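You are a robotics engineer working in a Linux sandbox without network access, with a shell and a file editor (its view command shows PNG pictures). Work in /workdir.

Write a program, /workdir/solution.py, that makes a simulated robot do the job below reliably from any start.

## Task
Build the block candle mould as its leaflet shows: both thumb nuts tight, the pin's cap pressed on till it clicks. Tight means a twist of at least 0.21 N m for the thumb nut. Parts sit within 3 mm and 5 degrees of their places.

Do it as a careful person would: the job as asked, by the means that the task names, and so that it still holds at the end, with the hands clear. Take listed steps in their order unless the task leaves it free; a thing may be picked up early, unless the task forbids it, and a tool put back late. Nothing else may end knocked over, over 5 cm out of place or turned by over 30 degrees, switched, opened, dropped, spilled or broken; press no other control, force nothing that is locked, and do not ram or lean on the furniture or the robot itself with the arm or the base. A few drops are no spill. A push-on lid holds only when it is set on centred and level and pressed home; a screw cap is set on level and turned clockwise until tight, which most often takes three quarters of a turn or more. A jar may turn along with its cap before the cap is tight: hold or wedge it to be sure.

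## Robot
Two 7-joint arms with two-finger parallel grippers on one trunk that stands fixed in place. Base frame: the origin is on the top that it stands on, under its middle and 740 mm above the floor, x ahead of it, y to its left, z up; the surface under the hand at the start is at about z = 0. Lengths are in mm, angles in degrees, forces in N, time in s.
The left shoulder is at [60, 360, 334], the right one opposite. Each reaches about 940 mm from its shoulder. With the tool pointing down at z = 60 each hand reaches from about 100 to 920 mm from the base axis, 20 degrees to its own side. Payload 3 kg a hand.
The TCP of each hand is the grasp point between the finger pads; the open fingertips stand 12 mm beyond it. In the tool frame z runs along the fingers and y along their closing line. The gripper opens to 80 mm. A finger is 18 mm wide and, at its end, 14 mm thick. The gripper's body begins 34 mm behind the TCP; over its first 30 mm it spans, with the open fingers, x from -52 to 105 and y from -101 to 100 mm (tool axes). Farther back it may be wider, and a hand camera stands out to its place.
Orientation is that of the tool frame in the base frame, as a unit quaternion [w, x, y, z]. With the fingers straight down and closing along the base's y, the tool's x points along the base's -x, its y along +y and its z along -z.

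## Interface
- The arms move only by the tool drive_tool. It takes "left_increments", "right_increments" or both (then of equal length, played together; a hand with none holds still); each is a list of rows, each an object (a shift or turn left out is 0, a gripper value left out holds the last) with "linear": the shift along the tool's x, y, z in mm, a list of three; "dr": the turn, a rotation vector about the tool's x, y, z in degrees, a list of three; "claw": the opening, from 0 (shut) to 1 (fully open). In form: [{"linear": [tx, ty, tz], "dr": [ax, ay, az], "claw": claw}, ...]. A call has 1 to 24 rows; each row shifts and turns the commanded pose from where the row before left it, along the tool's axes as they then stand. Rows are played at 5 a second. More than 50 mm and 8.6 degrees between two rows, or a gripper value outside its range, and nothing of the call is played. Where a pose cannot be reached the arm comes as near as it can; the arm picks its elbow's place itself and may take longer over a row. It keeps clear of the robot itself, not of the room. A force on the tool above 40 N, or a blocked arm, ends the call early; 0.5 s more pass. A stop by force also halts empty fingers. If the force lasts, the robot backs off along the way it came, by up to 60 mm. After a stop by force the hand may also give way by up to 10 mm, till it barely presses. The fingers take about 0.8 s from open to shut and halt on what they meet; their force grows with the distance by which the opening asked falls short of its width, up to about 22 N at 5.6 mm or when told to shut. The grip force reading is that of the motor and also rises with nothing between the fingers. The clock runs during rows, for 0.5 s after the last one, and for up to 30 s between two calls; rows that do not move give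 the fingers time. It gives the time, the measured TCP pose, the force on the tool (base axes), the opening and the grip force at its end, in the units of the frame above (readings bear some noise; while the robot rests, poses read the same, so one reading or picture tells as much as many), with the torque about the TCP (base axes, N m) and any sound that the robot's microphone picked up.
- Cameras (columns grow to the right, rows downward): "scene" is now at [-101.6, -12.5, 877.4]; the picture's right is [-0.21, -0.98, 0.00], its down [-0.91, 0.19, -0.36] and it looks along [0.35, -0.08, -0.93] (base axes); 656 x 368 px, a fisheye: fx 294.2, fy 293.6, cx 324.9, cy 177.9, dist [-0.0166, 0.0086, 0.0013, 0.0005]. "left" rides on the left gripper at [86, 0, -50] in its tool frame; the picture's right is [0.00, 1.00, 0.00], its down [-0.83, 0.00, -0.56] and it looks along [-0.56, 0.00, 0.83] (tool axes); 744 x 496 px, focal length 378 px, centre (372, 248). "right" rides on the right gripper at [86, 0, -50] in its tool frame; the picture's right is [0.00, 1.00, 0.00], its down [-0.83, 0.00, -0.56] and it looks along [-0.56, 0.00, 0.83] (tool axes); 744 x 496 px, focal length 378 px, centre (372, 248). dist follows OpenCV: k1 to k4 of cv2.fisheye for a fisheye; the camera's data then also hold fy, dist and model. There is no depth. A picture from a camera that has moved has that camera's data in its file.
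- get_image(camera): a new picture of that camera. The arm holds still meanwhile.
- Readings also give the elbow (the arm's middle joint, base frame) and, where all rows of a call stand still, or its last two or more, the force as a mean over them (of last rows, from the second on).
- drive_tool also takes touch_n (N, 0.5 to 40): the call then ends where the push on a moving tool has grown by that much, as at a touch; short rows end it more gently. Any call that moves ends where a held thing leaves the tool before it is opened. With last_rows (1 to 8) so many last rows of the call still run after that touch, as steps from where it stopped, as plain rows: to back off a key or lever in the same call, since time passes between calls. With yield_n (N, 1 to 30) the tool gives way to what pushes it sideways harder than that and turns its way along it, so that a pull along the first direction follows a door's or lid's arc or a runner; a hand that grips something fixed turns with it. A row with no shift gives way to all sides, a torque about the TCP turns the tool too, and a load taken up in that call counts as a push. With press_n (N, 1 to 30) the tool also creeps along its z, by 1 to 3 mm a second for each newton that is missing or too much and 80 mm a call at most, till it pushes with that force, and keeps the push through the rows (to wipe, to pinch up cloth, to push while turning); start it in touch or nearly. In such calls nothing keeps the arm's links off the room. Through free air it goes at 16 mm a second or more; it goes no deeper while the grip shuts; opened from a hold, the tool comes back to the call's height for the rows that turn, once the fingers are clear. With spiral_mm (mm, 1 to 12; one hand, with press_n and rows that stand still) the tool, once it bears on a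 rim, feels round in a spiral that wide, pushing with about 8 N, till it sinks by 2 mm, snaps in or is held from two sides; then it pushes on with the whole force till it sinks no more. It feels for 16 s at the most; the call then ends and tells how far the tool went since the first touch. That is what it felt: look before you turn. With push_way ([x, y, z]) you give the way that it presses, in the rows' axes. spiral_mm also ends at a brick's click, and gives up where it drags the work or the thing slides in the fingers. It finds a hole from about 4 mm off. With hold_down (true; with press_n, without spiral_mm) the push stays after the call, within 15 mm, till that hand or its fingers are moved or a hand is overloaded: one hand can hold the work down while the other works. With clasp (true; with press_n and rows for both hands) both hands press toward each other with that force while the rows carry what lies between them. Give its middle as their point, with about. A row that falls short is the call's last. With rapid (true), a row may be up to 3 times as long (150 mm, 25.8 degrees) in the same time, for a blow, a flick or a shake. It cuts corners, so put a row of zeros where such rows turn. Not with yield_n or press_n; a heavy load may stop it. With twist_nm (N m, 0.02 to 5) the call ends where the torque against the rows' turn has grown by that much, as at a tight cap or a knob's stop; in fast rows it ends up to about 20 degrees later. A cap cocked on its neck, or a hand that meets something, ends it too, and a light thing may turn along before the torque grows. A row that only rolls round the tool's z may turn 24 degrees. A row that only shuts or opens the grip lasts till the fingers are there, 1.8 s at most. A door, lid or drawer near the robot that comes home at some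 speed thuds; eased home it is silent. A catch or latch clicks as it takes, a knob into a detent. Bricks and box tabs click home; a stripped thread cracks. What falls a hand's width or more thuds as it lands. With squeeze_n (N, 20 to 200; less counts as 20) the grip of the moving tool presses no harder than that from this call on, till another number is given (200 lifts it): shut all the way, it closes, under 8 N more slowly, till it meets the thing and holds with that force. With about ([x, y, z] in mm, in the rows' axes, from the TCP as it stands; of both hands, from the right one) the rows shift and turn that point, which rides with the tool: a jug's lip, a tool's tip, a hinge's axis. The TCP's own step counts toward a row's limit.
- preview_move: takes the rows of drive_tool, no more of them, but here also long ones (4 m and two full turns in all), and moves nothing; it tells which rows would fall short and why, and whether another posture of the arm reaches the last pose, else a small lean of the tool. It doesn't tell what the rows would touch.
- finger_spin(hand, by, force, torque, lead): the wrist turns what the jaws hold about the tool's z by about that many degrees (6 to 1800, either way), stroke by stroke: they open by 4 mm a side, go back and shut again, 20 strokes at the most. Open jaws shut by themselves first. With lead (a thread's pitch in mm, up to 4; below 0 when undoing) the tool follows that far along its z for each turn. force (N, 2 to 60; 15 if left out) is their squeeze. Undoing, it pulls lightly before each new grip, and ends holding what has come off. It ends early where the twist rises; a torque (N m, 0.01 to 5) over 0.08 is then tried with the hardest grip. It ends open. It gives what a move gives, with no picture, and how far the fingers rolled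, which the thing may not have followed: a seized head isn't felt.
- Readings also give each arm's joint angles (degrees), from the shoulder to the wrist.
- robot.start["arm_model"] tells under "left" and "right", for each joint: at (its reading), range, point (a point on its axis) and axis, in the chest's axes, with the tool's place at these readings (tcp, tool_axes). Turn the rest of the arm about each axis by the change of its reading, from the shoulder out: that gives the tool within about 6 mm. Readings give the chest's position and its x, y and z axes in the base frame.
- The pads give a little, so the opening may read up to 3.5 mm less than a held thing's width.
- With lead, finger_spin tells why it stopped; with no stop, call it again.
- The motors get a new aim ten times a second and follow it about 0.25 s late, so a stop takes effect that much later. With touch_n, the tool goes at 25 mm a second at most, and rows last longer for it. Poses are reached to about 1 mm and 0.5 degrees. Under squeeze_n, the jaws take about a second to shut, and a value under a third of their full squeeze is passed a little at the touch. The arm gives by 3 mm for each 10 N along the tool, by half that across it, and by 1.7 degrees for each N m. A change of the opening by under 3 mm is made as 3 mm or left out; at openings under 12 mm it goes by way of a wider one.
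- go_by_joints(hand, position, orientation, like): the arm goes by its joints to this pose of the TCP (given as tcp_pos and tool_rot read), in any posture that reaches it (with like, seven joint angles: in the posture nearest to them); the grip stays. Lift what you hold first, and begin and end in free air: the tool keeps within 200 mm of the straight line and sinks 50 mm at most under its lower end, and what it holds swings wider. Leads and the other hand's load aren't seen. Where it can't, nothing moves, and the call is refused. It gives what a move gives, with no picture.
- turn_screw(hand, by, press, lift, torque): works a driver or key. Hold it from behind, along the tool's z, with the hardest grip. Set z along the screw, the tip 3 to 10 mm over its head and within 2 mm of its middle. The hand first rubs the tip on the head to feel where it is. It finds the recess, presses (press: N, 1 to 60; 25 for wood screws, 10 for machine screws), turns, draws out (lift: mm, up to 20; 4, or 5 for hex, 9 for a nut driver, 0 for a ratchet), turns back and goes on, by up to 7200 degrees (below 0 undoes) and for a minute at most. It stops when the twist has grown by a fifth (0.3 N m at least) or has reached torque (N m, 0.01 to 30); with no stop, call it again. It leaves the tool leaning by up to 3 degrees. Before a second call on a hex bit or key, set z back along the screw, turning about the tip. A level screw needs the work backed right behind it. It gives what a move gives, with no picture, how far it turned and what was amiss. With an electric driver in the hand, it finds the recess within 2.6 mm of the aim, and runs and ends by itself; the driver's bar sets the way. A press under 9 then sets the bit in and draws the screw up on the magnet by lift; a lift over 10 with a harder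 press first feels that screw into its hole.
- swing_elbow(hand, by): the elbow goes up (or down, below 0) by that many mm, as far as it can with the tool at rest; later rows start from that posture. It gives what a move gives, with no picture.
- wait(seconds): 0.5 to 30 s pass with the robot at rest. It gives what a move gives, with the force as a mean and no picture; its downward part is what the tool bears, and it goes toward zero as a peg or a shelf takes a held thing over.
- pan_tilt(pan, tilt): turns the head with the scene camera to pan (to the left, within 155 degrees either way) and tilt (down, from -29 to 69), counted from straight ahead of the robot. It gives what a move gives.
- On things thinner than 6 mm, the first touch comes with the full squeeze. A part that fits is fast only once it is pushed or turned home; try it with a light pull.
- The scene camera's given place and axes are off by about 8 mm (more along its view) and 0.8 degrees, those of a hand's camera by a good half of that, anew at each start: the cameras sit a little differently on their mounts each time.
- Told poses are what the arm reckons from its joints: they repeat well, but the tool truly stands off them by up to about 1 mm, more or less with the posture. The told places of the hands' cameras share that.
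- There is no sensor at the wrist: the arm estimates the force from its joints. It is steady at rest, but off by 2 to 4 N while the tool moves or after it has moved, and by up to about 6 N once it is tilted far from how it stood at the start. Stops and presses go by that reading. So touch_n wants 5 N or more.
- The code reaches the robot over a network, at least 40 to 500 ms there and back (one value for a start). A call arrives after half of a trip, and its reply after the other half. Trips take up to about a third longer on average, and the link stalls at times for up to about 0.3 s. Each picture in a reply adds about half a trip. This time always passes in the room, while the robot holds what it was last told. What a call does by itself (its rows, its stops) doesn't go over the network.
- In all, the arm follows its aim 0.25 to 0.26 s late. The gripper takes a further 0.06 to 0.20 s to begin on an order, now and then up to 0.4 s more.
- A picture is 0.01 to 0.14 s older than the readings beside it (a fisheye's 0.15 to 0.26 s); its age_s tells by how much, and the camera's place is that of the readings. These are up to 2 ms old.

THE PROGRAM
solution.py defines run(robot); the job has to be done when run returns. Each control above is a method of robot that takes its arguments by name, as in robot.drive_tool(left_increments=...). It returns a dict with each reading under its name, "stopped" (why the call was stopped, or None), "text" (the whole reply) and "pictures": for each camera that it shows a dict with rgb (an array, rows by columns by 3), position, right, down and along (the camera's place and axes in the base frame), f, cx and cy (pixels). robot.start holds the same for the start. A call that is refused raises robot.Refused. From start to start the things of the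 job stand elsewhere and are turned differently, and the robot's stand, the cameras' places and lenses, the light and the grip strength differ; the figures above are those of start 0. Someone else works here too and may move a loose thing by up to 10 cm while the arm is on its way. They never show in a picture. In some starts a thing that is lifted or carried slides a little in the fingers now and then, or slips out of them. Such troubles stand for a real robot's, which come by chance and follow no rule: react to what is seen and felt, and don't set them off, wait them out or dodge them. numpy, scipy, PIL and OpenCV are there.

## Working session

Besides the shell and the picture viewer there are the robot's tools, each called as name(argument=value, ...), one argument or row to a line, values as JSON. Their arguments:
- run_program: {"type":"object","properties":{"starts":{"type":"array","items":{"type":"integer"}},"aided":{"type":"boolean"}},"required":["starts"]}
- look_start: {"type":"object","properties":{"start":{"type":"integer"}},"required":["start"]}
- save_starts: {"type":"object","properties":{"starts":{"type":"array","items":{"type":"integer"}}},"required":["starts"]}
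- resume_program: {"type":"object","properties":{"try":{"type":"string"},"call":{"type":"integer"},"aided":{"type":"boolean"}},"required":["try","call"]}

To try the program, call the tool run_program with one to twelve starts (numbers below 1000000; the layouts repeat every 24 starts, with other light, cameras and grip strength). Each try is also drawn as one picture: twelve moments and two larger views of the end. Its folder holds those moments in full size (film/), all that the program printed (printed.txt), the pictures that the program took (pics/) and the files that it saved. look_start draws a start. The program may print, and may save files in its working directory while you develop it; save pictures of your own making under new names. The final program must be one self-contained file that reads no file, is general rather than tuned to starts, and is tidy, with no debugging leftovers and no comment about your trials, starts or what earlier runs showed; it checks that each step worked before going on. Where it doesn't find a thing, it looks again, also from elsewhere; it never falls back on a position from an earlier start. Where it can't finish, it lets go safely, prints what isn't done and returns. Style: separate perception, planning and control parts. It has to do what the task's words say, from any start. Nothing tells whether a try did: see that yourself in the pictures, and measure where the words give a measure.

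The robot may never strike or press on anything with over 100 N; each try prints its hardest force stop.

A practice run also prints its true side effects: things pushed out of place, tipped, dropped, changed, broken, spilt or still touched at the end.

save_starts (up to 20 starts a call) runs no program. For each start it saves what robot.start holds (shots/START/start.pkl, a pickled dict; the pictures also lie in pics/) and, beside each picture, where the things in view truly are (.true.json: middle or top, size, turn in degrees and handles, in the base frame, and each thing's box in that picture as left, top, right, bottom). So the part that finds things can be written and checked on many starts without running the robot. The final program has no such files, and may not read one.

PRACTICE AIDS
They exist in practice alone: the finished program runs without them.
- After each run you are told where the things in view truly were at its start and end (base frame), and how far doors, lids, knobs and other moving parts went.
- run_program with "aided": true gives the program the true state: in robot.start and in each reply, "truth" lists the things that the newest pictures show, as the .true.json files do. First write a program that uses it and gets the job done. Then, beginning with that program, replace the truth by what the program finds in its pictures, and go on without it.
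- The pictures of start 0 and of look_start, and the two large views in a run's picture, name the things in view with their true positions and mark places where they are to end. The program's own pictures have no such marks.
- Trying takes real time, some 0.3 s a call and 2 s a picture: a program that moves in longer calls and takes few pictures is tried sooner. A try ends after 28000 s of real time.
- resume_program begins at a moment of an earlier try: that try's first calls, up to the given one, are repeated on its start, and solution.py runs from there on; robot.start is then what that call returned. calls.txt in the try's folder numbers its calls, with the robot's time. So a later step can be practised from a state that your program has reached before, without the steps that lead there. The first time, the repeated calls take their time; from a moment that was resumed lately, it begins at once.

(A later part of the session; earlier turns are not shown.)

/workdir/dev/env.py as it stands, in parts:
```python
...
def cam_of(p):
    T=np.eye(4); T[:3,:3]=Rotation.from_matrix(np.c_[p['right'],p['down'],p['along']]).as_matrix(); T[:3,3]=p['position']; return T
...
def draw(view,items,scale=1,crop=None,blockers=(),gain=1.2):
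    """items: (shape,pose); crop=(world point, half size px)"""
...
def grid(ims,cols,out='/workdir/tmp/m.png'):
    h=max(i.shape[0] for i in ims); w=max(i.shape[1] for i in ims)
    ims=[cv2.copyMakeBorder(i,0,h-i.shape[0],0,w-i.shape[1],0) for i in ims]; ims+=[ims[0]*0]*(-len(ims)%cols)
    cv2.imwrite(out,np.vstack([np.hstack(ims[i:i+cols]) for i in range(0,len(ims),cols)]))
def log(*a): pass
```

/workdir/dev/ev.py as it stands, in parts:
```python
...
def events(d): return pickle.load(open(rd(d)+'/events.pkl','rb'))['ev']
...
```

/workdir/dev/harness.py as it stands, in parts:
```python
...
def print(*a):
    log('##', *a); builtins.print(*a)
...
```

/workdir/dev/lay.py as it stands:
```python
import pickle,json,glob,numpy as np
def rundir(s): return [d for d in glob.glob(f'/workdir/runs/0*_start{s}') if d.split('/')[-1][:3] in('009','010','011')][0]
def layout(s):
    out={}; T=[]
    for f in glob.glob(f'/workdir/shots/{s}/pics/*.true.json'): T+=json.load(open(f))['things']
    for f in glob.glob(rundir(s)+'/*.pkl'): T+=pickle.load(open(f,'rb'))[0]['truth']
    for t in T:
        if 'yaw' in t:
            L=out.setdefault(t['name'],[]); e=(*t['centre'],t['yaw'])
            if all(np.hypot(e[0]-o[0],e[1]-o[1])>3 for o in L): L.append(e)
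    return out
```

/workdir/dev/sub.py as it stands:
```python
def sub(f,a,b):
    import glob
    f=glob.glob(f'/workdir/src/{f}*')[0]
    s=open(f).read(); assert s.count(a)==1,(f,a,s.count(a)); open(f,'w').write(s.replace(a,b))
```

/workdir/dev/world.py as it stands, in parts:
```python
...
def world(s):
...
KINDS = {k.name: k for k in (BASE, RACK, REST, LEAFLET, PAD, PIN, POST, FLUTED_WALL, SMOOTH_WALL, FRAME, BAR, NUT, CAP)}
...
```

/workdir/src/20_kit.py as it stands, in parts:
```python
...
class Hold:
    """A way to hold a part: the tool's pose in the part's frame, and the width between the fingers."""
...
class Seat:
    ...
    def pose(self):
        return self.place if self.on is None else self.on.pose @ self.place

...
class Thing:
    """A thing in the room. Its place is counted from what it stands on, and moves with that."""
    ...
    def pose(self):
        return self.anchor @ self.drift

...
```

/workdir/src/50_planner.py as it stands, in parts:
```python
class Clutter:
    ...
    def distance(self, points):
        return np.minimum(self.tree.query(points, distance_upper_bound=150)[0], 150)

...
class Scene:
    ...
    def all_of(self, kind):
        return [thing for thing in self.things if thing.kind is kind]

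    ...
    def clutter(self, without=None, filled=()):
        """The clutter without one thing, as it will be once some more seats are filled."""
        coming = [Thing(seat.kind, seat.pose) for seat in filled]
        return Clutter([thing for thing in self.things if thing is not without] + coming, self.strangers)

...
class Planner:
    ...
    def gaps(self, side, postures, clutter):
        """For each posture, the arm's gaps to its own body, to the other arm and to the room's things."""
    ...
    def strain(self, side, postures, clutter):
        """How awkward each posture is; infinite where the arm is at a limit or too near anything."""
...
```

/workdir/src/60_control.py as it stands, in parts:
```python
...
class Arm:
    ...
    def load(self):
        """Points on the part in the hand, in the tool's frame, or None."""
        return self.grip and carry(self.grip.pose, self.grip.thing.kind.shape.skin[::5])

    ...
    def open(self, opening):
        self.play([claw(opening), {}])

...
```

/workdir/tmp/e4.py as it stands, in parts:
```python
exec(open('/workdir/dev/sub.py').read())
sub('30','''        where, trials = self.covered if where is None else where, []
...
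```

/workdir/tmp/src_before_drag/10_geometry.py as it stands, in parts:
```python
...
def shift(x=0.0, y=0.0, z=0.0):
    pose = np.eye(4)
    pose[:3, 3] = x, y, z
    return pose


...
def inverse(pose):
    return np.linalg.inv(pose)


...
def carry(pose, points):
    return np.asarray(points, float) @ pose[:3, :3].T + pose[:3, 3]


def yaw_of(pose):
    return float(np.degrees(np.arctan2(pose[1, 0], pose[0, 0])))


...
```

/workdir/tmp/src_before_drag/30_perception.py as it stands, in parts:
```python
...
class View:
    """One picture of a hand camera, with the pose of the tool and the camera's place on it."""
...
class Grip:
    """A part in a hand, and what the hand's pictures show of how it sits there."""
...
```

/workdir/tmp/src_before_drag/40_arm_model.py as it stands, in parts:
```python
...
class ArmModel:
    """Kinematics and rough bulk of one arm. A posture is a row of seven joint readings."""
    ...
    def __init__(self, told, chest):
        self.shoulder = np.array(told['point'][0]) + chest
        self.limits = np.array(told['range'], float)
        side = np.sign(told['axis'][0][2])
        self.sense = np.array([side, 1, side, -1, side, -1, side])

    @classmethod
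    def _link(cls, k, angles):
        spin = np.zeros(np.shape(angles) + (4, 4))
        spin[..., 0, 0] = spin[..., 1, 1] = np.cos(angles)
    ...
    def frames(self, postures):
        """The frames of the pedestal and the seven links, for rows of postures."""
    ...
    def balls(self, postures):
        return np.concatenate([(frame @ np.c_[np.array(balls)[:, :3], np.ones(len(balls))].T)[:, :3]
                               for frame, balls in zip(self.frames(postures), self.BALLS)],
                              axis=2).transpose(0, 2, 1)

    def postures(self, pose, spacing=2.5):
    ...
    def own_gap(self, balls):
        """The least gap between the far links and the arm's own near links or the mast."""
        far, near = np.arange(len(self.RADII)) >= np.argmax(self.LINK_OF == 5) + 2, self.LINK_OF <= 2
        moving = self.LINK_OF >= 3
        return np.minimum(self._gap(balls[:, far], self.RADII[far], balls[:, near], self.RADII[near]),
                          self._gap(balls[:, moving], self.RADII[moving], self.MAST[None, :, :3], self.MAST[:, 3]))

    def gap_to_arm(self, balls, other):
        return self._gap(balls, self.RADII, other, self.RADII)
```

```bash
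cd /workdir && cat dev/env.py | head -30; cat > dev/gripset.py <<'E'
# builds tmp/gripset.pkl : grips of the dev runs with their pictures and true middles
exec(open('/workdir/dev/world.py').read()); import re
NAMES={'pad':'mould pad','pin':'wick pin','post':'corner post','fluted wall':'fluted mould wall','smooth wall':'smooth mould wall','frame':'top frame','bar':'centring bar','nut':'thumb nut','cap':'pin cap'}
out=[]
for d in sorted(glob.glob('/workdir/runs/03[789]_*')+glob.glob('/workdir/runs/04[01]_*')+glob.glob('/workdir/runs/04[6-9]_*')+glob.glob('/workdir/runs/05*')):
    try: E=pickle.load(open(d+'/events.pkl','rb'))
    except Exception as e: continue
    T={}
    for n,t in E['truth']: T.setdefault(n,[]).append(t)
    cur=None;kind=None
    for l in open(d+'/log.txt'):
        if l.startswith('MOVE '): kind=re.match(r'MOVE (.*) (left|right) at',l)[1]
        if l.startswith('  gripped') and '[' not in l: cur=dict(run=d,kind=kind,pics=[]); out.append(cur)
        m=re.match(r'   track (\d+) ',l)
        if m and cur is not None:
            e=E['ev'][int(m[1])]
            if e['pivot'] is not None and tuple(e['slack'])==(0.2,0.6,0.2,0.5,0.1,0.5):
                n,intr,tool,mount,op=e['views'][0]
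                if cur['pics'] and cur['pics'][-1]['n']==n: continue
                if not cur['pics']: cur['anchor']=inverse(tool)@e['prior']; cur['opening']=op
                c=[np.array(t['centre']) for t in T.get(n,[]) if t['name']==NAMES[cur['kind']]]
                mid=carry(e['prior'],[0,0,KINDS[cur['kind']].height/2])
                k=min(range(len(c)),key=lambda i:np.linalg.norm(c[i]-mid)) if c else None
                t=[t for t in T.get(n,[]) if t['name']==NAMES[cur['kind']]][k] if c and np.linalg.norm(c[k]-mid)<35 else None
                cur['pics'].append(dict(n=n,intr=intr,tool=tool,mount=mount,opening=op,truth=t))
out=[g for g in out if g['pics']]
pickle.dump(out,open('/workdir/tmp/gripset.pkl','wb'))
from collections import Counter
print(Counter(g['kind'] for g in out)); print(Counter(g['kind'] for g in out if any(p['truth'] for p in g['pics'])))
for g in out:
    K=KINDS[g['kind']]; row=[]
    for p in g['pics']:
        if p['truth']:
            m=carry(inverse(p['tool']),p['truth']['centre'])-carry(g['anchor'],[0,0,K.height/2]); row.append((m[0],m[2]))
    if row and np.abs(row).max()>2.5: print(g['run'][-11:],g['kind'],g['pics'][0]['n'],' '.join(f'{a:.0f},{b:.0f}' for a,b in row))
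E
OMP_NUM_THREADS=1 python3 dev/gripset.py
```

```text
import glob,pickle,time,json,sys
for f in sorted(glob.glob('/workdir/src/*.py')): exec(compile(open(f).read(),f,'exec'))
exec(open('/workdir/dev/lay.py').read())
np.set_printoptions(linewidth=200,suppress=True,precision=2)
def cam_of(p):
    T=np.eye(4); T[:3,:3]=Rotation.from_matrix(np.c_[p['right'],p['down'],p['along']]).as_matrix(); T[:3,3]=p['position']; return T
NOM=shift(86,0,-50); NOM[:3,:3]=np.array([[0,1,0],[-.829,0,-.559],[-.559,0,.829]]).T
def mkview(r,corr=np.zeros(6),opening=80):
    p=list(r['pictures'].values())[0]; return View(p,cam_of(p)@inverse(NOM),NOM@nudge(corr),opening)
def draw(view,items,scale=1,crop=None,blockers=(),gain=1.2):
    """items: (shape,pose); crop=(world point, half size px)"""
    if crop is None: M=np.array([[scale,0,(scale-1)/2],[0,scale,(scale-1)/2]],float); size=(int(744*scale),int(496*scale))
    else:
        c=view.pixels(np.array(crop[0],float)); h=crop[1]; M=np.array([[scale,0,-(c[0]-h)*scale],[0,scale,-(c[1]-h)*scale]]); size=(int(2*h*scale),)*2
    im=cv2.warpAffine(np.clip(view.rgb[:,:,::-1]*gain,0,255).astype(np.uint8),M,size,flags=cv2.INTER_CUBIC)
    for (sh,pose),col in zip(items,itertools.cycle([(0,0,255),(0,255,0),(255,0,0),(0,255,255),(255,0,255)])):
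        P,_=view.outline(sh,pose,blockers)
        for p in view.pixels(carry(pose,P))@M[:,:2].T+M[:,2]: cv2.circle(im,(int(p[0]*16),int(p[1]*16)),12,col,-1,cv2.LINE_AA,4)
    return np.ascontiguousarray(im[::-1,::-1])
def grid(ims,cols,out='/workdir/tmp/m.png'):
    h=max(i.shape[0] for i in ims); w=max(i.shape[1] for i in ims)
    ims=[cv2.copyMakeBorder(i,0,h-i.shape[0],0,w-i.shape[1],0) for i in ims]; ims+=[ims[0]*0]*(-len(ims)%cols)
    cv2.imwrite(out,np.vstack([np.hstack(ims[i:i+cols]) for i in range(0,len(ims),cols)]))
def log(*a): pass
Counter({'post': 99, 'fluted wall': 46, 'nut': 45, 'smooth wall': 44, 'pad': 42, 'pin': 28, 'frame': 21, 'cap': 21, 'bar': 20})
Counter({'post': 71, 'nut': 32, 'fluted wall': 32, 'smooth wall': 30, 'pad': 29, 'pin': 20, 'cap': 15, 'frame': 14, 'bar': 13})
037_start31 fluted wall 422 -1,2 -1,2 -1,3 -0,3 -1,2
037_start31 smooth wall 459 2,-2 3,-1 2,-1 3,-1 2,-1
037_start31 nut 696 -1,-0 -2,2 -1,1 -0,1 -1,1 -0,5 -1,4
037_start34 post 219 1,20 1,20 0,19 3,18 3,7
037_start34 fluted wall 403 0,1 -0,3 1,2 0,3 1,2
037_start34 frame 561 0,1 1,3 0,3 1,3 0,3
037_start44 smooth wall 496 -4,4 -5,4 -4,4 -5,4 -4,4
037_start44 bar 619 -0,-0 -0,6 -0,6 -1,6 -1,6 -0,6 -0,6
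040_start10 pad 53 -6,3
040_start10 smooth wall 467 3,-1 2,-2 2,-1 2,-1 2,-1
040_start20 fluted wall 414 -1,2 -0,2 -0,2 -1,2 -1,3
040_start20 fluted wall 449 -3,7 -3,7 -3,7 -3,7 -3,7
040_start20 bar 607 -0,-1 -0,4 0,4 0,4 1,3 -0,3 0,4
040_start22 fluted wall 402 -0,12 1,12 1,11 0,12 0,12
040_start22 nut 782 3,0 3,2 4,3 4,3 4,3
040_start23 post 274 0,13 0,13 -0,13 0,13 0,13
/040_start3 nut 597 1,3
/040_start3 cap 778 1,-2 0,-2 1,-2 1,-2 0,-2 0,-2 0,-3
/040_start6 post 183 -1,10 0,9 -0,9 0,10 0,9 -3,9 -3,10 -4,9 -3,10 -4,10 -3,10
/040_start7 smooth wall 435 3,-1 3,-2 2,-2 2,-3 2,-2
/040_start7 frame 522 1,-1 0,2 1,2 0,3 0,3
/040_start7 cap 733 1,-2 2,-2 1,-3 2,-2 2,-2 1,-3 2,-2
/040_start8 pin 148 1,14 -1,13 -1,13 -0,13 -0,13 0,13 -0,13 -1,14 0,14 -1,15 -0,14
041_start20 post 312 -1,1 -1,1 1,3 2,3 3,3
041_start20 post 575 1,-2 0,-3 1,-2 0,-2 1,-1
041_start20 fluted wall 613 0,-0 -2,7 -2,7 -2,7 -3,7
```

```bash
cd /workdir && cat > dev/gs.py <<'E'
exec(open('/workdir/dev/world.py').read())
G=pickle.load(open('/workdir/tmp/gripset.pkl','rb'))
def gview(g,p):
    f,cx,cy=p['intr']; return View(dict(rgb=cv2.imread(f"{g['run']}/v{p['n']}.png")[:,:,::-1],f=f,cx=cx,cy=cy),p['tool'],p['mount'],p['opening'])
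def ggrip(g):
    K=KINDS[g['kind']]; a=g['anchor'].copy(); sq=np.linalg.norm(a[1,:3]); a[1]/=sq
    gr=Grip('right',Thing(K,shift()),Hold(inverse(a),g['opening']/sq),a,g['opening']); return gr
E
cat > tmp/e1.py <<'E'
exec(open('/workdir/dev/gs.py').read())
ims=[]
pins=[g for g in G if g['kind']=='pin']
for g in [pins[i] for i in (0,5,9,14,20)]+[g for g in pins if '040_start8' in g['run']][:1]:
    p=g['pics'][2]; v=gview(g,p); pose=v.tool@g['anchor']
    a=draw(v,[(PIN.shape,pose)],3,(carry(pose,[0,0,110]),40)); b=draw(v,[(PIN.shape,pose)],3,(carry(pose,[0,0,8]),40))
    a0=draw(v,[],3,(carry(pose,[0,0,110]),40)); b0=draw(v,[],3,(carry(pose,[0,0,8]),40))
    ims.append(np.vstack([a0,a,b0,b]))
grid(ims,6)
E
OMP_NUM_THREADS=1 python3 tmp/e1.py
```

```text
(no output)
```

View /workdir/tmp/m.png

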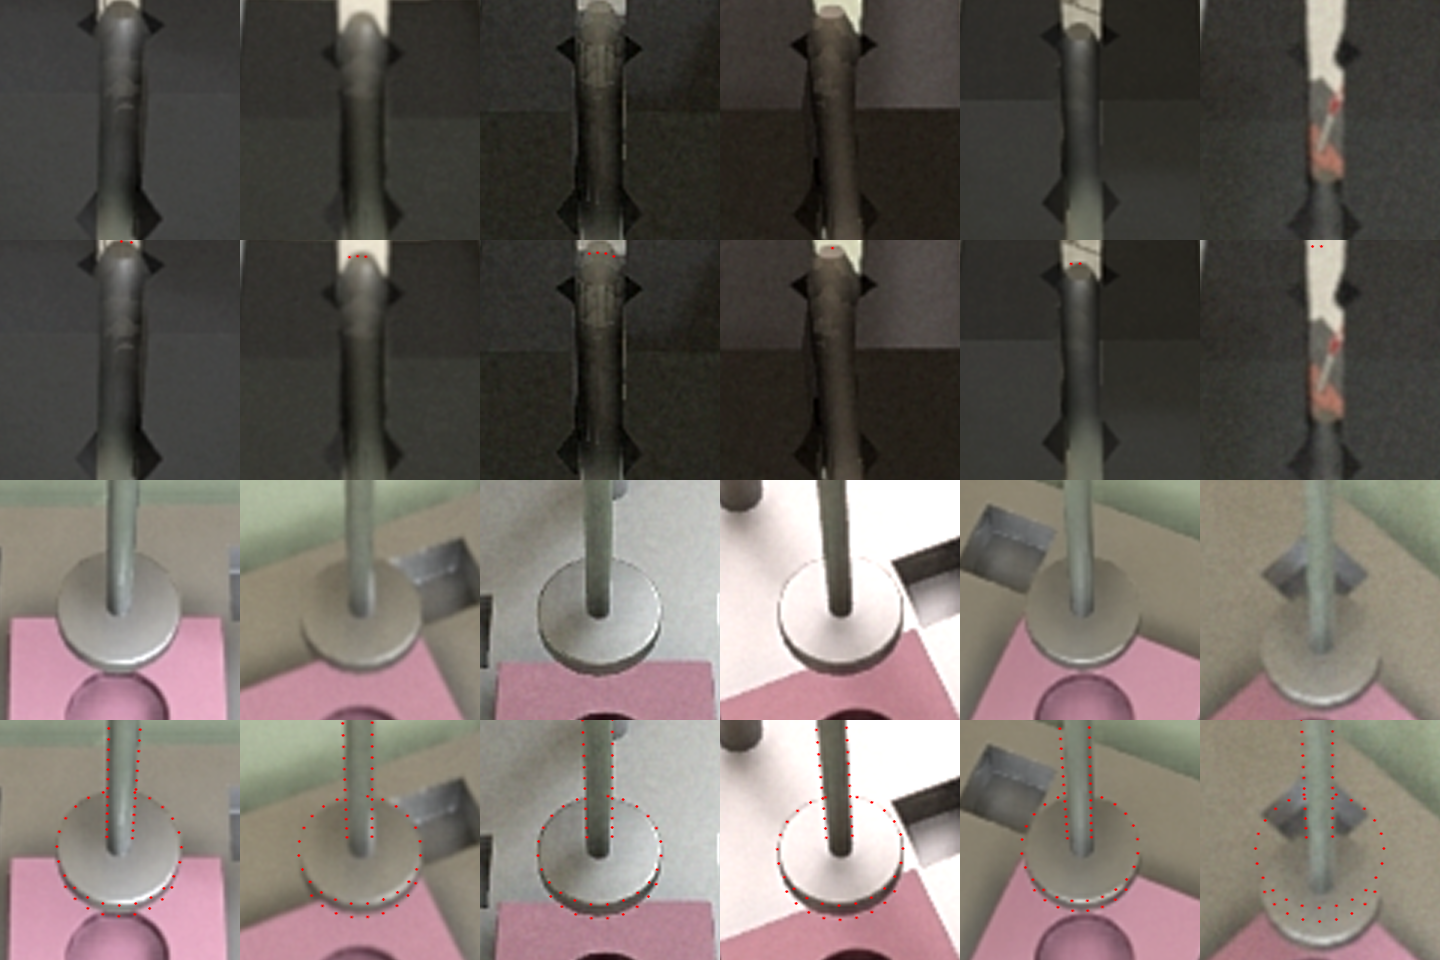

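```bash
cd /workdir && cat > solution.py <<'E'
def run(robot):
    s=robot.start
    print(' | '.join(l for l in s['text'].splitlines() if not l.startswith(('right','truth','chest'))))
    robot.pan_tilt(pan=-8,tilt=50)
    robot.get_image(camera='scene')
E
```

```text
(no output)
```

resume_program(
  try="043_start88",
  call=334,
)

```text
start 88: the program ran to its end; ended at 545 s after 2 calls; force stops 0; side effects: bm base is still touched; picture: runs/046_start88/film.png
truly, at the start (base frame, mm): mould base middle [309.0, -168.0, 69.0], turned -83.0 degrees; corner post middle [368.0, 99.0, 55.0], turned -99.0 degrees; corner post middle [360.0, 50.0, 55.0], turned -99.0 degrees; corner post middle [319.0, 107.0, 55.0], turned -99.0 degrees; corner post middle [310.0, 58.0, 55.0], turned -99.0 degrees; fluted mould wall middle [265.0, 90.0, 48.0], turned -99.0 degrees; fluted mould wall middle [228.0, 97.0, 48.0], turned -99.0 degrees; smooth mould wall middle [190.0, 103.0, 48.0], turned -99.0 degrees; smooth mould wall middle [153.0, 109.0, 48.0], turned -99.0 degrees; top frame middle [424.0, -393.0, 17.0], turned -95.0 degrees; centring bar middle [337.0, -385.0, 16.0], turned -95.0 degrees; thumb nut middle [444.0, -137.0, 7.0], turned -71.0 degrees; thumb nut middle [137.0, -204.0, 7.0], turned -50.0 degrees; mould leaflet middle [627.0, -244.0, 133.0], turned -91.0 degrees; frame rest middle [398.0, -391.0, 6.0], turned -95.0 degrees; light switch rocker middle [785.0, -300.0, 453.0], turned to 7.0 degrees (shut -7.0, open 7.0)
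truly, at the end (base frame, mm): mould base middle [309.0, -168.0, 69.0], turned -83.0 degrees; mould pad middle [309.0, -168.0, 24.0], turned -173.0 degrees; wick pin middle [309.0, -168.0, 85.0], turned 31.0 degrees; corner post middle [269.0, -137.0, 57.0], turned 97.0 degrees; corner post middle [341.0, -129.0, 57.0], turned 7.0 degrees; corner post middle [378.0, 180.0, 9.0], turned 21.0 degrees; corner post middle [349.0, -200.0, 57.0], turned 7.0 degrees; fluted mould wall middle [265.0, 90.0, 48.0], turned -99.0 degrees; fluted mould wall middle [228.0, 97.0, 48.0], turned -99.0 degrees; smooth mould wall middle [190.0, 103.0, 48.0], turned -99.0 degrees; smooth mould wall middle [153.0, 109.0, 48.0], turned -99.0 degrees; top frame middle [424.0, -393.0, 17.0], turned -95.0 degrees; centring bar middle [337.0, -385.0, 16.0], turned -95.0 degrees; thumb nut middle [444.0, -137.0, 7.0], turned -71.0 degrees; thumb nut middle [137.0, -204.0, 7.0], turned -50.0 degrees; mould leaflet middle [627.0, -244.0, 133.0], turned -91.0 degrees
truly, parts that move: light switch rocker turns from -7 (shut) to 7 (open) degrees: 7 at the start, 7 to 7 on the way, 7 at the end
clock: 543.6 | left_tcp_pos: [482.5, -122.5, 43.3] | left_tool_rot: [0.21, 0.238, 0.948, -0.016] | left_wrist_force: [-1.7, 0.3, -1.2] | left_ft_torque: [0.0, -0.26, 0.0] | left_gripper_width: 34.3 | left_finger_force: 0.0 | left_joint angles: [73.1, 41.9, -23.1, 118.3, -2.6, 3.0, 32.5] | left_elbow: [169.0, 113.0, 518.1] | left joints allow a turn about the tool's z of: [290.0, -140.0] | the left forearm leant on something, up to 40 N | head pan, tilt: [-39.9, 60.1] | hardest press of base, trunk or arm so far: 39 N | stops so far: 1 | stopped in row 3 (left hand): the arm was blocked (forearm on something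 outside); the commanded pose is now the measured one
```

```bash
cd /workdir && cat > tmp/e2.py <<'E'
exec(open('/workdir/dev/world.py').read())
S,P=world(88%24)
base=S.all_of(BASE)[0]; print(base.pose[:3,3],yaw_of(base.pose))
M=P.models['left']; q=np.array([[73.1, 41.9, -23.1, 118.3, -2.6, 3.0, 32.5]])
print(M.frames(q)[-1][0].round(2)); print(M.limits.T)
B=M.balls(q)[0]; skin=carry(base.pose,BASE.shape.skin)
d=np.linalg.norm(B[:,None]-skin,axis=2); C=S.clutter()
for k in np.argsort(d.min(1)-M.RADII)[:6]: print(M.LINK_OF[k],B[k].round(),M.RADII[k],round(d[k].min()-M.RADII[k],1),skin[d[k].argmin()].round(),round(C.distance(B[k])-M.RADII[k],1))
print(P.gaps('left',q,C),P.strain('left',q,C))
E
OMP_NUM_THREADS=1 python3 tmp/e2.py; python3 -c "
import cv2
b=cv2.imread('/workdir/runs/046_start88/film/'+sorted(__import__('os').listdir('/workdir/runs/046_start88/film'))[-1]); cv2.imwrite('/workdir/tmp/m.png',cv2.resize(b,None,fx=2,fy=2,interpolation=cv2.INTER_CUBIC))"
```

```text
[ 309. -168.    0.] -83.0
[[  -0.8     0.46    0.39  482.84]
 [   0.44    0.89   -0.13 -122.52]
 [  -0.41    0.07   -0.91   43.51]
 [   0.      0.      0.      1.  ]]
[[-164.  -99. -164.    6. -164.  -33. -209.]
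 [ 164.   99.  164.  174.  164.  179.  119.]]
7 [384. -70.  67.] 26.0 29.0 [354. -72.  21.] 32.1
7 [ 425. -189.   85.] 31.0 54.5 [ 369. -196.   21.] 43.7
6 [355. -17. 203.] 42.0 68.4 [301. -88. 138.] 44.2
7 [414. -91. 169.] 46.0 70.2 [302. -92. 138.] 70.2
6 [361. -50. 230.] 43.0 72.7 [301. -88. 138.] 73.9
7 [ 410. -173.  127.] 39.0 73.7 [ 322. -241.  107.] 74.6
[[139.22 243.15  44.16]] [0.09]
```

View /workdir/tmp/m.png

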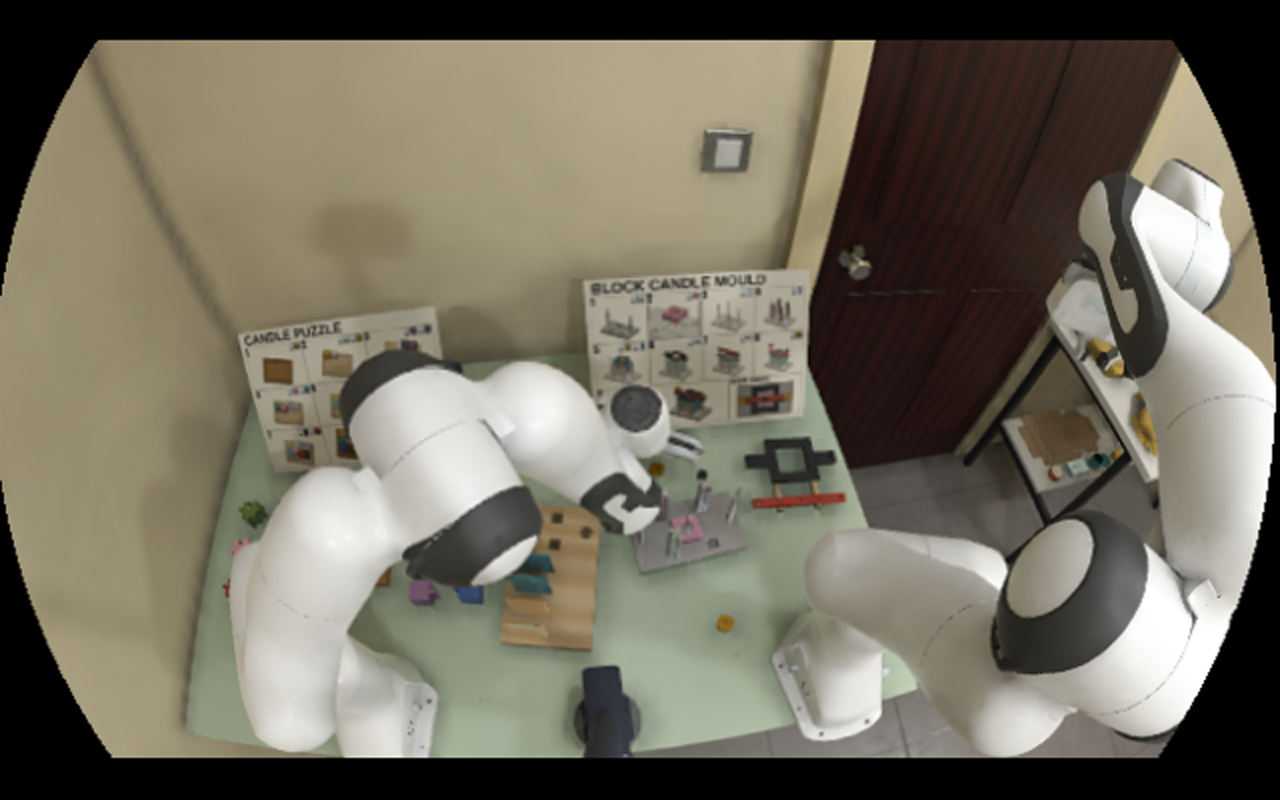

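```bash
cd /workdir && ls runs/046_start88/pics | tail -4; cat > tmp/e3.py <<'E'
exec(open('/workdir/dev/world.py').read())
S,P=world(88%24)
f=sorted(glob.glob('/workdir/runs/046_start88/pics/*scene.json'))[-1]; j=json.load(open(f)); im=cv2.resize(cv2.imread(f[:-4]+'png'),None,fx=2,fy=2,interpolation=cv2.INTER_CUBIC)
C=cam_of(j); K=np.array([[j['f'],0,j['cx']],[0,j['fy'],j['cy']],[0,0,1.]])
for side,q in (('left',[73.1, 41.9, -23.1, 118.3, -2.6, 3.0, 32.5]),('right',[-17.4, -42.2, -28.3, 126.0, -20.4, 95.2, -11.6])):
    M=P.models[side]; B=M.balls(np.array([q]))[0]; L=carry(inverse(C),B)
    px=cv2.fisheye.projectPoints(L[None],np.zeros(3),np.zeros(3),K,np.array(j['dist'],float))[0][0]*2
    print(side,M.sense,B[M.LINK_OF==5].round().tolist())
    for p,l,r,k in zip(px,L,M.RADII,M.LINK_OF):
        if 3<=k<=6: cv2.circle(im,tuple(p.astype(int)),int(2*j['f']*r/np.linalg.norm(l)),[(0,255,255),(255,0,0),(0,0,255),(0,200,0)][k-3],1)
cv2.imwrite('/workdir/tmp/m.png',im)
E
OMP_NUM_THREADS=1 python3 tmp/e3.py
```

```text
380_scene.json
380_scene.png
left [-1.  1. -1. -1. -1. -1. -1.] [[269.0, 19.0, 411.0], [326.0, 33.0, 379.0], [373.0, 39.0, 338.0], [406.0, 34.0, 287.0], [425.0, 17.0, 226.0]]
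right [ 1.  1.  1. -1.  1. -1.  1.] [[-5.0, -467.0, 702.0], [63.0, -465.0, 702.0], [124.0, -477.0, 704.0], [176.0, -508.0, 706.0], [220.0, -557.0, 709.0]]
```

View /workdir/tmp/m.png

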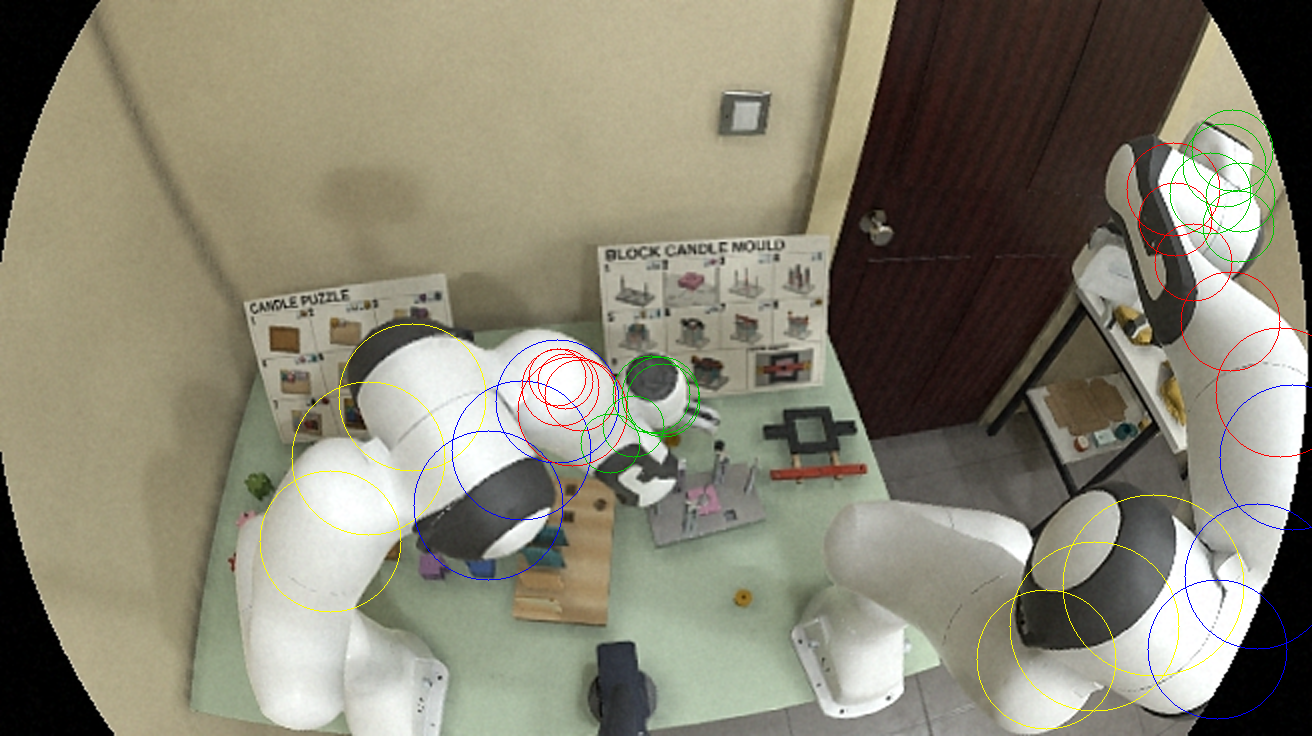

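```bash
cd /workdir && cp -r src tmp/src_043 && cat dev/sub.py && grep -n "left\|side" dev/m_self.py | head && python3 - <<'E'
exec(open('/workdir/dev/sub.py').read())
sub('40','''        self.sense = np.array([side, 1, side, -1, side, -1, side])
''','''        self.sense = np.array([side, 1, side, -1, side, -1, side])
        self.centres = [np.c_[np.array(balls)[:, :3], np.ones(len(balls))].T for balls in self.BALLS]
        for centres, across in zip(self.centres, (1, 1, 2, 1, 2, 1, 2, 1)):  # the left arm mirrors the right one
            centres[across] *= side
''')
sub('40','''        return np.concatenate([(frame @ np.c_[np.array(balls)[:, :3], np.ones(len(balls))].T)[:, :3]
                               for frame, balls in zip(self.frames(postures), self.BALLS)],
                              axis=2).transpose(0, 2, 1)
''','''        placed = [(frame @ centres)[:, :3] for frame, centres in zip(self.frames(postures), self.centres)]
        return np.concatenate(placed, axis=2).transpose(0, 2, 1)
''')
E
cat >> tmp/e3.py <<'E'
q=np.array([[73.1, 41.9, -23.1, 118.3, -2.6, 3.0, 32.5]]); L,R=P.models['left'].balls(q)[0],P.models['right'].balls(q)[0]
print('mirror err',np.abs(L-R*[1,-1,1]).max())
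E
OMP_NUM_THREADS=1 python3 tmp/e3.py;  OMP_NUM_THREADS=1 python3 tmp/e2.py | tail -7
```

```text
def sub(f,a,b):
    import glob
    f=glob.glob(f'/workdir/src/{f}*')[0]
    s=open(f).read(); assert s.count(a)==1,(f,a,s.count(a)); open(f,'w').write(s.replace(a,b))
11:    for side, count in (('right', 22), ('left', 8), ('right', 0), ('left', 8), ('right', 0), ('left', 8), ('right', 14)):
12:        arm, model = b.arms[side], P.models[side]
13:        if side == 'right' and count == 0:
15:            P.other_arm['left'] = model.balls(P.parked['right'])
20:            if (side == 'right' and mode < 0.75) or (side == 'left' and mode < 0.6):
21:                a, r = np.radians(rng.uniform(-100, 100) if side == 'right' else rng.uniform(-10, 100)), rng.uniform(130, 300)
26:            qs, strain = P.stances(side, gate, room)
34:                aim = np.array([60, -360]) if mode < (0.75 if side == 'right' else 0.6) else np.array([-30, 0])
39:                if ok.sum() > 2 and P.gaps(side, chain[ok], clutter)[:, :2].min() < 10:
46:                data.append(dict(side=side, refused=q, other=b.arms['left' if side == 'right' else 'right'].reading('joint angles'), text=str(t))); continue
left [-1.  1. -1. -1. -1. -1. -1.] [[269.0, 19.0, 411.0], [253.0, -13.0, 354.0], [251.0, -37.0, 296.0], [268.0, -53.0, 240.0], [303.0, -59.0, 184.0]]
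right [ 1.  1.  1. -1.  1. -1.  1.] [[-5.0, -467.0, 702.0], [63.0, -465.0, 702.0], [124.0, -477.0, 704.0], [176.0, -508.0, 706.0], [220.0, -557.0, 709.0]]
mirror err 0.3999999999999915
5 [303. -59. 184.] 52.0 2.8 [301. -88. 138.] 3.4
7 [381. -75.  67.] 26.0 26.8 [354. -77.  21.] 29.5
7 [ 425. -189.   85.] 31.0 54.5 [ 369. -196.   21.] 43.7
7 [ 409. -100.  168.] 46.0 65.9 [302. -92. 138.] 65.9
7 [ 398. -186.  107.] 18.0 72.9 [ 368. -191.   21.] 74.7
5 [268. -53. 240.] 38.0 73.7 [297. -89. 138.] 73.7
[[135.32 205.95   3.37]] [3.97]
```

View /workdir/tmp/m.png

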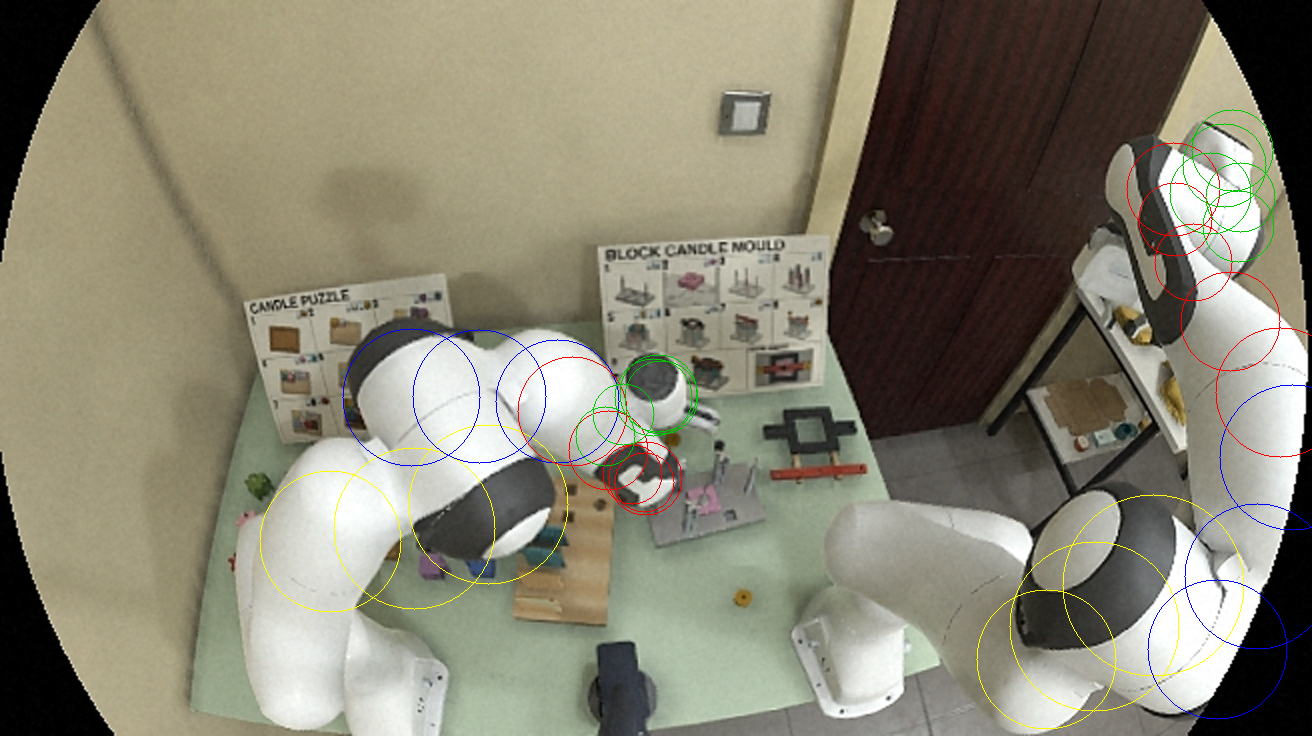

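```bash
cd /workdir
ls dev; ls runs/035*; grep -l "self" dev/t_*.py | head; sed -n 40,70p dev/m_self.py
```

```text
ba.py
base0.py
cm.py
dims.py
env.py
ev.py
final.py
gripset.py
gs.py
harness.py
lay.py
layid.py
layouts.pkl
lg.sh
m_all.py
m_cap.py
m_drag.py
m_drop.py
m_flip.py
m_mix.py
m_near.py
m_null.py
m_nut.py
m_nut2.py
m_self.py
m_servo.py
m_short.py
m_slide.py
m_steps.py
m_survey.py
m_tw.py
meas.py
meas2.py
meas3.py
mk.py
mont.py
p_lay.py
p_over.py
p_self.py
pp.py
rp.py
sub.py
sum.sh
t_18.py
t_cap.py
t_capfit.py
t_case.py
t_fall.py
t_fallwhy.py
t_find.py
t_fit.py
t_flip.py
t_frames.py
t_hard.py
t_inhand.py
t_kin.py
t_map.py
t_opt.py
t_opt2.py
t_plan.py
t_prof.py
t_reach.py
t_replay.py
t_reseek.py
t_retrack.py
t_seek.py
t_seekset.py
t_seekshow.py
t_self.py
t_selfeval.py
t_selffit.py
t_selfres.py
t_surv.py
t_surv2.py
t_tab.py
t_why.py
tr.py
world.py
runs/035_start0:
calls.txt
events.pkl
film
film.png
log.txt
pics
printed.txt
self.pkl
solution.py

runs/035_start3:
calls.txt
events.pkl
film
film.png
log.txt
pics
printed.txt
self.pkl
solution.py

runs/035_start7:
calls.txt
events.pkl
film
film.png
log.txt
pics
printed.txt
self.pkl
solution.py
dev/t_self.py
dev/t_selfeval.py
dev/t_selffit.py
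dev/t_selfres.py
                    tests.append((low, end))
                if len(tests) == 8: break
            if len(tests) < 3: continue
            try:
                pilot.travel(arm, q); arm.play([{}])
            except Trouble as t:
                data.append(dict(side=side, refused=q, other=b.arms['left' if side == 'right' else 'right'].reading('joint angles'), text=str(t))); continue
            done += 1
            for poses in tests:
                text = b.link.call('preview_move', **{f'{side}_increments': rows_through([arm.tool, *poses])})['text']
                data.append(dict(side=side, q=arm.reading('joint angles'), tool=arm.tool, poses=poses, text=text, other=b.arms['left' if side == 'right' else 'right'].reading('joint angles')))
            pickle.dump(dict(data=data, start=b._start), open('self.pkl', 'wb'))
    print(len(data))
```

```bash
cd /workdir && cat dev/t_selfeval.py; echo ------; cat dev/t_selffit.py; ls tmp/*self*
```

```text
exec(open('/workdir/dev/env.py').read())
S,st=pickle.load(open('/workdir/tmp/self.pkl','rb'))
M={h:ArmModel(st['arm_model'][h],np.array(st['chest position'])) for h in('left','right')}
H=[];Fr=[];Hm=[]
for s in S:
    ch=s['chain']; hit=s['hit'] and 'meet' in s['hit']; n=min(s['n'],len(ch))
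    if n<2: continue
    m=M[s['side']]; o=M['left' if s['side']=='right' else 'right']; b=m.balls(ch[:n]); g=np.minimum(m.own_gap(b),m.gap_to_arm(b,o.balls(s['other'])))
    if hit: H.append(g[-1]); Hm.append(g.min())
    else: Fr.append(g.min())
print('hit',len(H),np.percentile(H,[1,5,10,25,50,75,90,95,99]).round()); print('hit min',np.percentile(Hm,[1,5,10,25,50,75,90,95,99]).round()); print('free',len(Fr),np.percentile(Fr,[1,5,10,25,50]).round())
m=M['right']; print(m.own_gap(m.balls([[-38,79,84,161,-79,105,26.],[75,-77,-87,163,-84,110,-186],[96,-63,-95,161,-80,110,-174],[0,30,0,165,0,30,0]])))
------
exec(open('/workdir/dev/env.py').read())
S,st=pickle.load(open('/workdir/tmp/self.pkl','rb'))
M={h:ArmModel(st['arm_model'][h],np.array(st['chest position'])) for h in('left','right')}
B=[list(b) for b in ArmModel.BALLS]
B[0]+=[(-150,0,-300,55),(0,0,-200,60),(50,0,-320,50)]
B[7]+=[(97,0,-85,18),(0,0,-170,45),(0,0,-100,40)]
B[6]+=[(88,0,-50,44),(88,50,0,40)]
MAST=[(-30,0,30,58),(15,0,95,34),(-30,0,95,34),(0,40,20,40),(0,-40,20,40),*((-45-0.09*z,0,110+z,26) for z in range(0,700,50)),(-130,0,880,90)]
link=np.concatenate([[k]*len(b) for k,b in enumerate(B)]); P0=np.array([x for b in B for x in b]+MAST,float); nA=len(link)
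rows=[]
for si,s in enumerate(S):
    ch=s['chain']; hit=s['hit'] and 'meet' in s['hit']; n=min(s['n'],len(ch))
    if n<2: continue
    m=M[s['side']]; o=M['left' if s['side']=='right' else 'right']
    of=np.array([f[0] for f in o.frames(s['other'])])
    idx=[n-1] if hit else []
    free=np.arange(max(n-3 if hit else n,1))
    b=m.balls(ch[free]); g=np.minimum(m.own_gap(b),m.gap_to_arm(b,o.balls(s['other'])))
    pick=[i for i in {free[-1],free[g.argmin()],free[max(len(free)-8,0)]} if g[i]<70]
    for i,c in [(i,1) for i in idx]+[(i,0) for i in pick]:
        rows.append((np.array([f[0] for f in m.frames(ch[i])]),of,c,si,1 if c and 'other' in s['hit'] else 0))
F=np.array([r[0] for r in rows]); OF=np.array([r[1] for r in rows]); hit=np.array([r[2] for r in rows])>0; oth=np.array([r[4] for r in rows])>0
mov=np.where(link>=5)[0]; own=np.where(link<=2)[0]; ot=np.where(link<=3)[0]; ms=np.arange(nA,len(P0))
tgt=np.r_[own,ot,ms]; kind=np.r_[[0]*len(own),[1]*len(ot),[2]*len(ms)]
RM,TM=F[:,link[mov]][...,:3,:3],F[:,link[mov]][...,:3,3]
FT=np.concatenate([F[:,link[own]],OF[:,link[ot]],np.broadcast_to(np.eye(4),(len(F),len(ms),4,4))],axis=1); RT,TT=FT[...,:3,:3],FT[...,:3,3]
ban=np.zeros((len(mov),len(tgt))); ban[np.ix_(link[mov]==5,np.where((kind==0))[0][link[own]==2])]=1e3
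def gaps(P):
    a=np.einsum('nmij,mj->nmi',RM,P[mov,:3])+TM; b=np.einsum('nmij,mj->nmi',RT,P[tgt,:3])+TT
    d2=(a*a).sum(2)[:,:,None]+(b*b).sum(2)[:,None]-2*a@b.transpose(0,2,1); d=np.sqrt(np.maximum(d2,1))
    return a,b,d,d-P[mov,3][:,None]-P[tgt,3]+ban
P=P0.copy(); P[mov,3]+=7; P[tgt,3]+=7; P0=P.copy(); m1=0;m2=0
train=np.array([r[3]%4!=0 for r in rows]) if len(sys.argv)>1 else np.ones(len(rows),bool)
for it in range(500):
    a,b,d,g=gaps(P); gm=g.min(axis=(1,2)); T=max(1,8-it/40)
    w=np.exp(-np.minimum((g-gm[:,None,None])/T,30)); w/=w.sum(axis=(1,2),keepdims=True)
    r=np.where(hit,gm,np.minimum(gm,0)); sc=max(4,25-it/10); dl=r/(1+(r/sc)**2)/sc*np.where(hit,1,0.5)*train
    w*=dl[:,None,None]; wd=w/d
    ga=wd.sum(2)[...,None]*a-wd@b; gb=wd.sum(1)[...,None]*b-wd.transpose(0,2,1)@a
    G=np.zeros_like(P)
    G[mov,:3]+=np.einsum('nmij,nmi->mj',RM,ga); G[mov,3]-=w.sum((0,2))
    np.add.at(G[:,:3],tgt,np.einsum('nmij,nmi->mj',RT,gb)); np.add.at(G[:,3],tgt,-w.sum((0,1)))
    G+=(P-P0)/30**2*8
    m1=0.9*m1+0.1*G; m2=0.99*m2+0.01*G*G; P-=(0.8 if it<350 else 0.2)*m1/(np.sqrt(m2/(1-0.99**(it+1)))+0.05)
a,b,d,g=gaps(P); gm=g.min(axis=(1,2)); i,j=np.unravel_index(g.reshape(len(g),-1).argmin(1),g.shape[1:])
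import collections; R=collections.defaultdict(list)
for n in range(len(g)):
    if hit[n] and (len(sys.argv)==1 or not train[n]): R[(int(link[mov[i[n]]]),['own','other','mast'][kind[j[n]]],int(link[tgt[j[n]]]) if kind[j[n]]<2 else 0)].append(gm[n])
for k,v in sorted(R.items()): print(k,len(v),np.percentile(v,[0,10,25,50,75,90,100]).round())
print('free',np.percentile(gm[~hit],[1,5,10,25]).round())
pickle.dump((P,link),open('/workdir/tmp/balls.pkl','wb'))
if len(sys.argv)==1:
    use=np.bincount(np.r_[mov[i[hit]],tgt[j[hit]]],minlength=len(P))
    for k in range(9):
        ii=np.where(link==k)[0] if k<8 else ms
        if k not in(3,4): print(k,' '.join(f'{tuple(int(x) for x in P[q].round())}x{use[q]}'.replace(' ','') for q in ii))
tmp/self.pkl
```

```bash
cd /workdir && cat > tmp/e4.py <<'E'
exec(open('/workdir/dev/env.py').read())
S,st=pickle.load(open('/workdir/tmp/self.pkl','rb'))
M={h:ArmModel(st['arm_model'][h],np.array(st['chest position'])) for h in('left','right')}
def ev():
  for side in M:
    R={}; Fr=[]
    for s in S:
        ch=s['chain']; hit=s['hit'] and 'meet' in s['hit']; n=min(s['n'],len(ch))
        if n<2 or s['side']!=side: continue
        m=M[s['side']]; o=M['left' if s['side']=='right' else 'right']; b=m.balls(ch[:n]); g=np.minimum(m.own_gap(b),m.gap_to_arm(b,o.balls(s['other'])))
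        if hit: R.setdefault('other' if 'other' in s['hit'] else 'own',[]).append(g[-1])
        else: Fr.append(g.min())
    for k,H in R.items(): print(side,k,'hit',len(H),np.percentile(H,[1,10,25,50,75,90,99]).round())
    print(side,'free',len(Fr),np.percentile(Fr,[1,5,10,25,50]).round())
ev(); print('unmirrored'); M['left'].centres=M['right'].centres; ev()
E
OMP_NUM_THREADS=1 python3 tmp/e4.py
```

```text
left other hit 251 [-40.  -7.  -2.   1.   3.   5.   9.]
left own hit 219 [-56. -33. -15.  -6.  -1.   2.   7.]
left free 53 [-63. -60. -45. -15.  -2.]
right own hit 490 [-47. -21. -12.  -6.  -1.   2.  14.]
right other hit 19 [-4. -2.  0.  2.  5.  7. 10.]
right free 259 [-48. -38. -34. -19.  -6.]
unmirrored
left other hit 251 [-14.  -3.  -2.   1.   2.   4.  32.]
left own hit 219 [-36. -13.  -8.  -3.   1.   9.  47.]
left free 53 [-39. -33. -18.  -8.  -0.]
right own hit 490 [-47. -21. -12.  -6.  -1.   2.  14.]
right other hit 19 [-2.  1.  5.  9. 16. 17. 19.]
right free 259 [-48. -38. -34. -19.  -6.]
```

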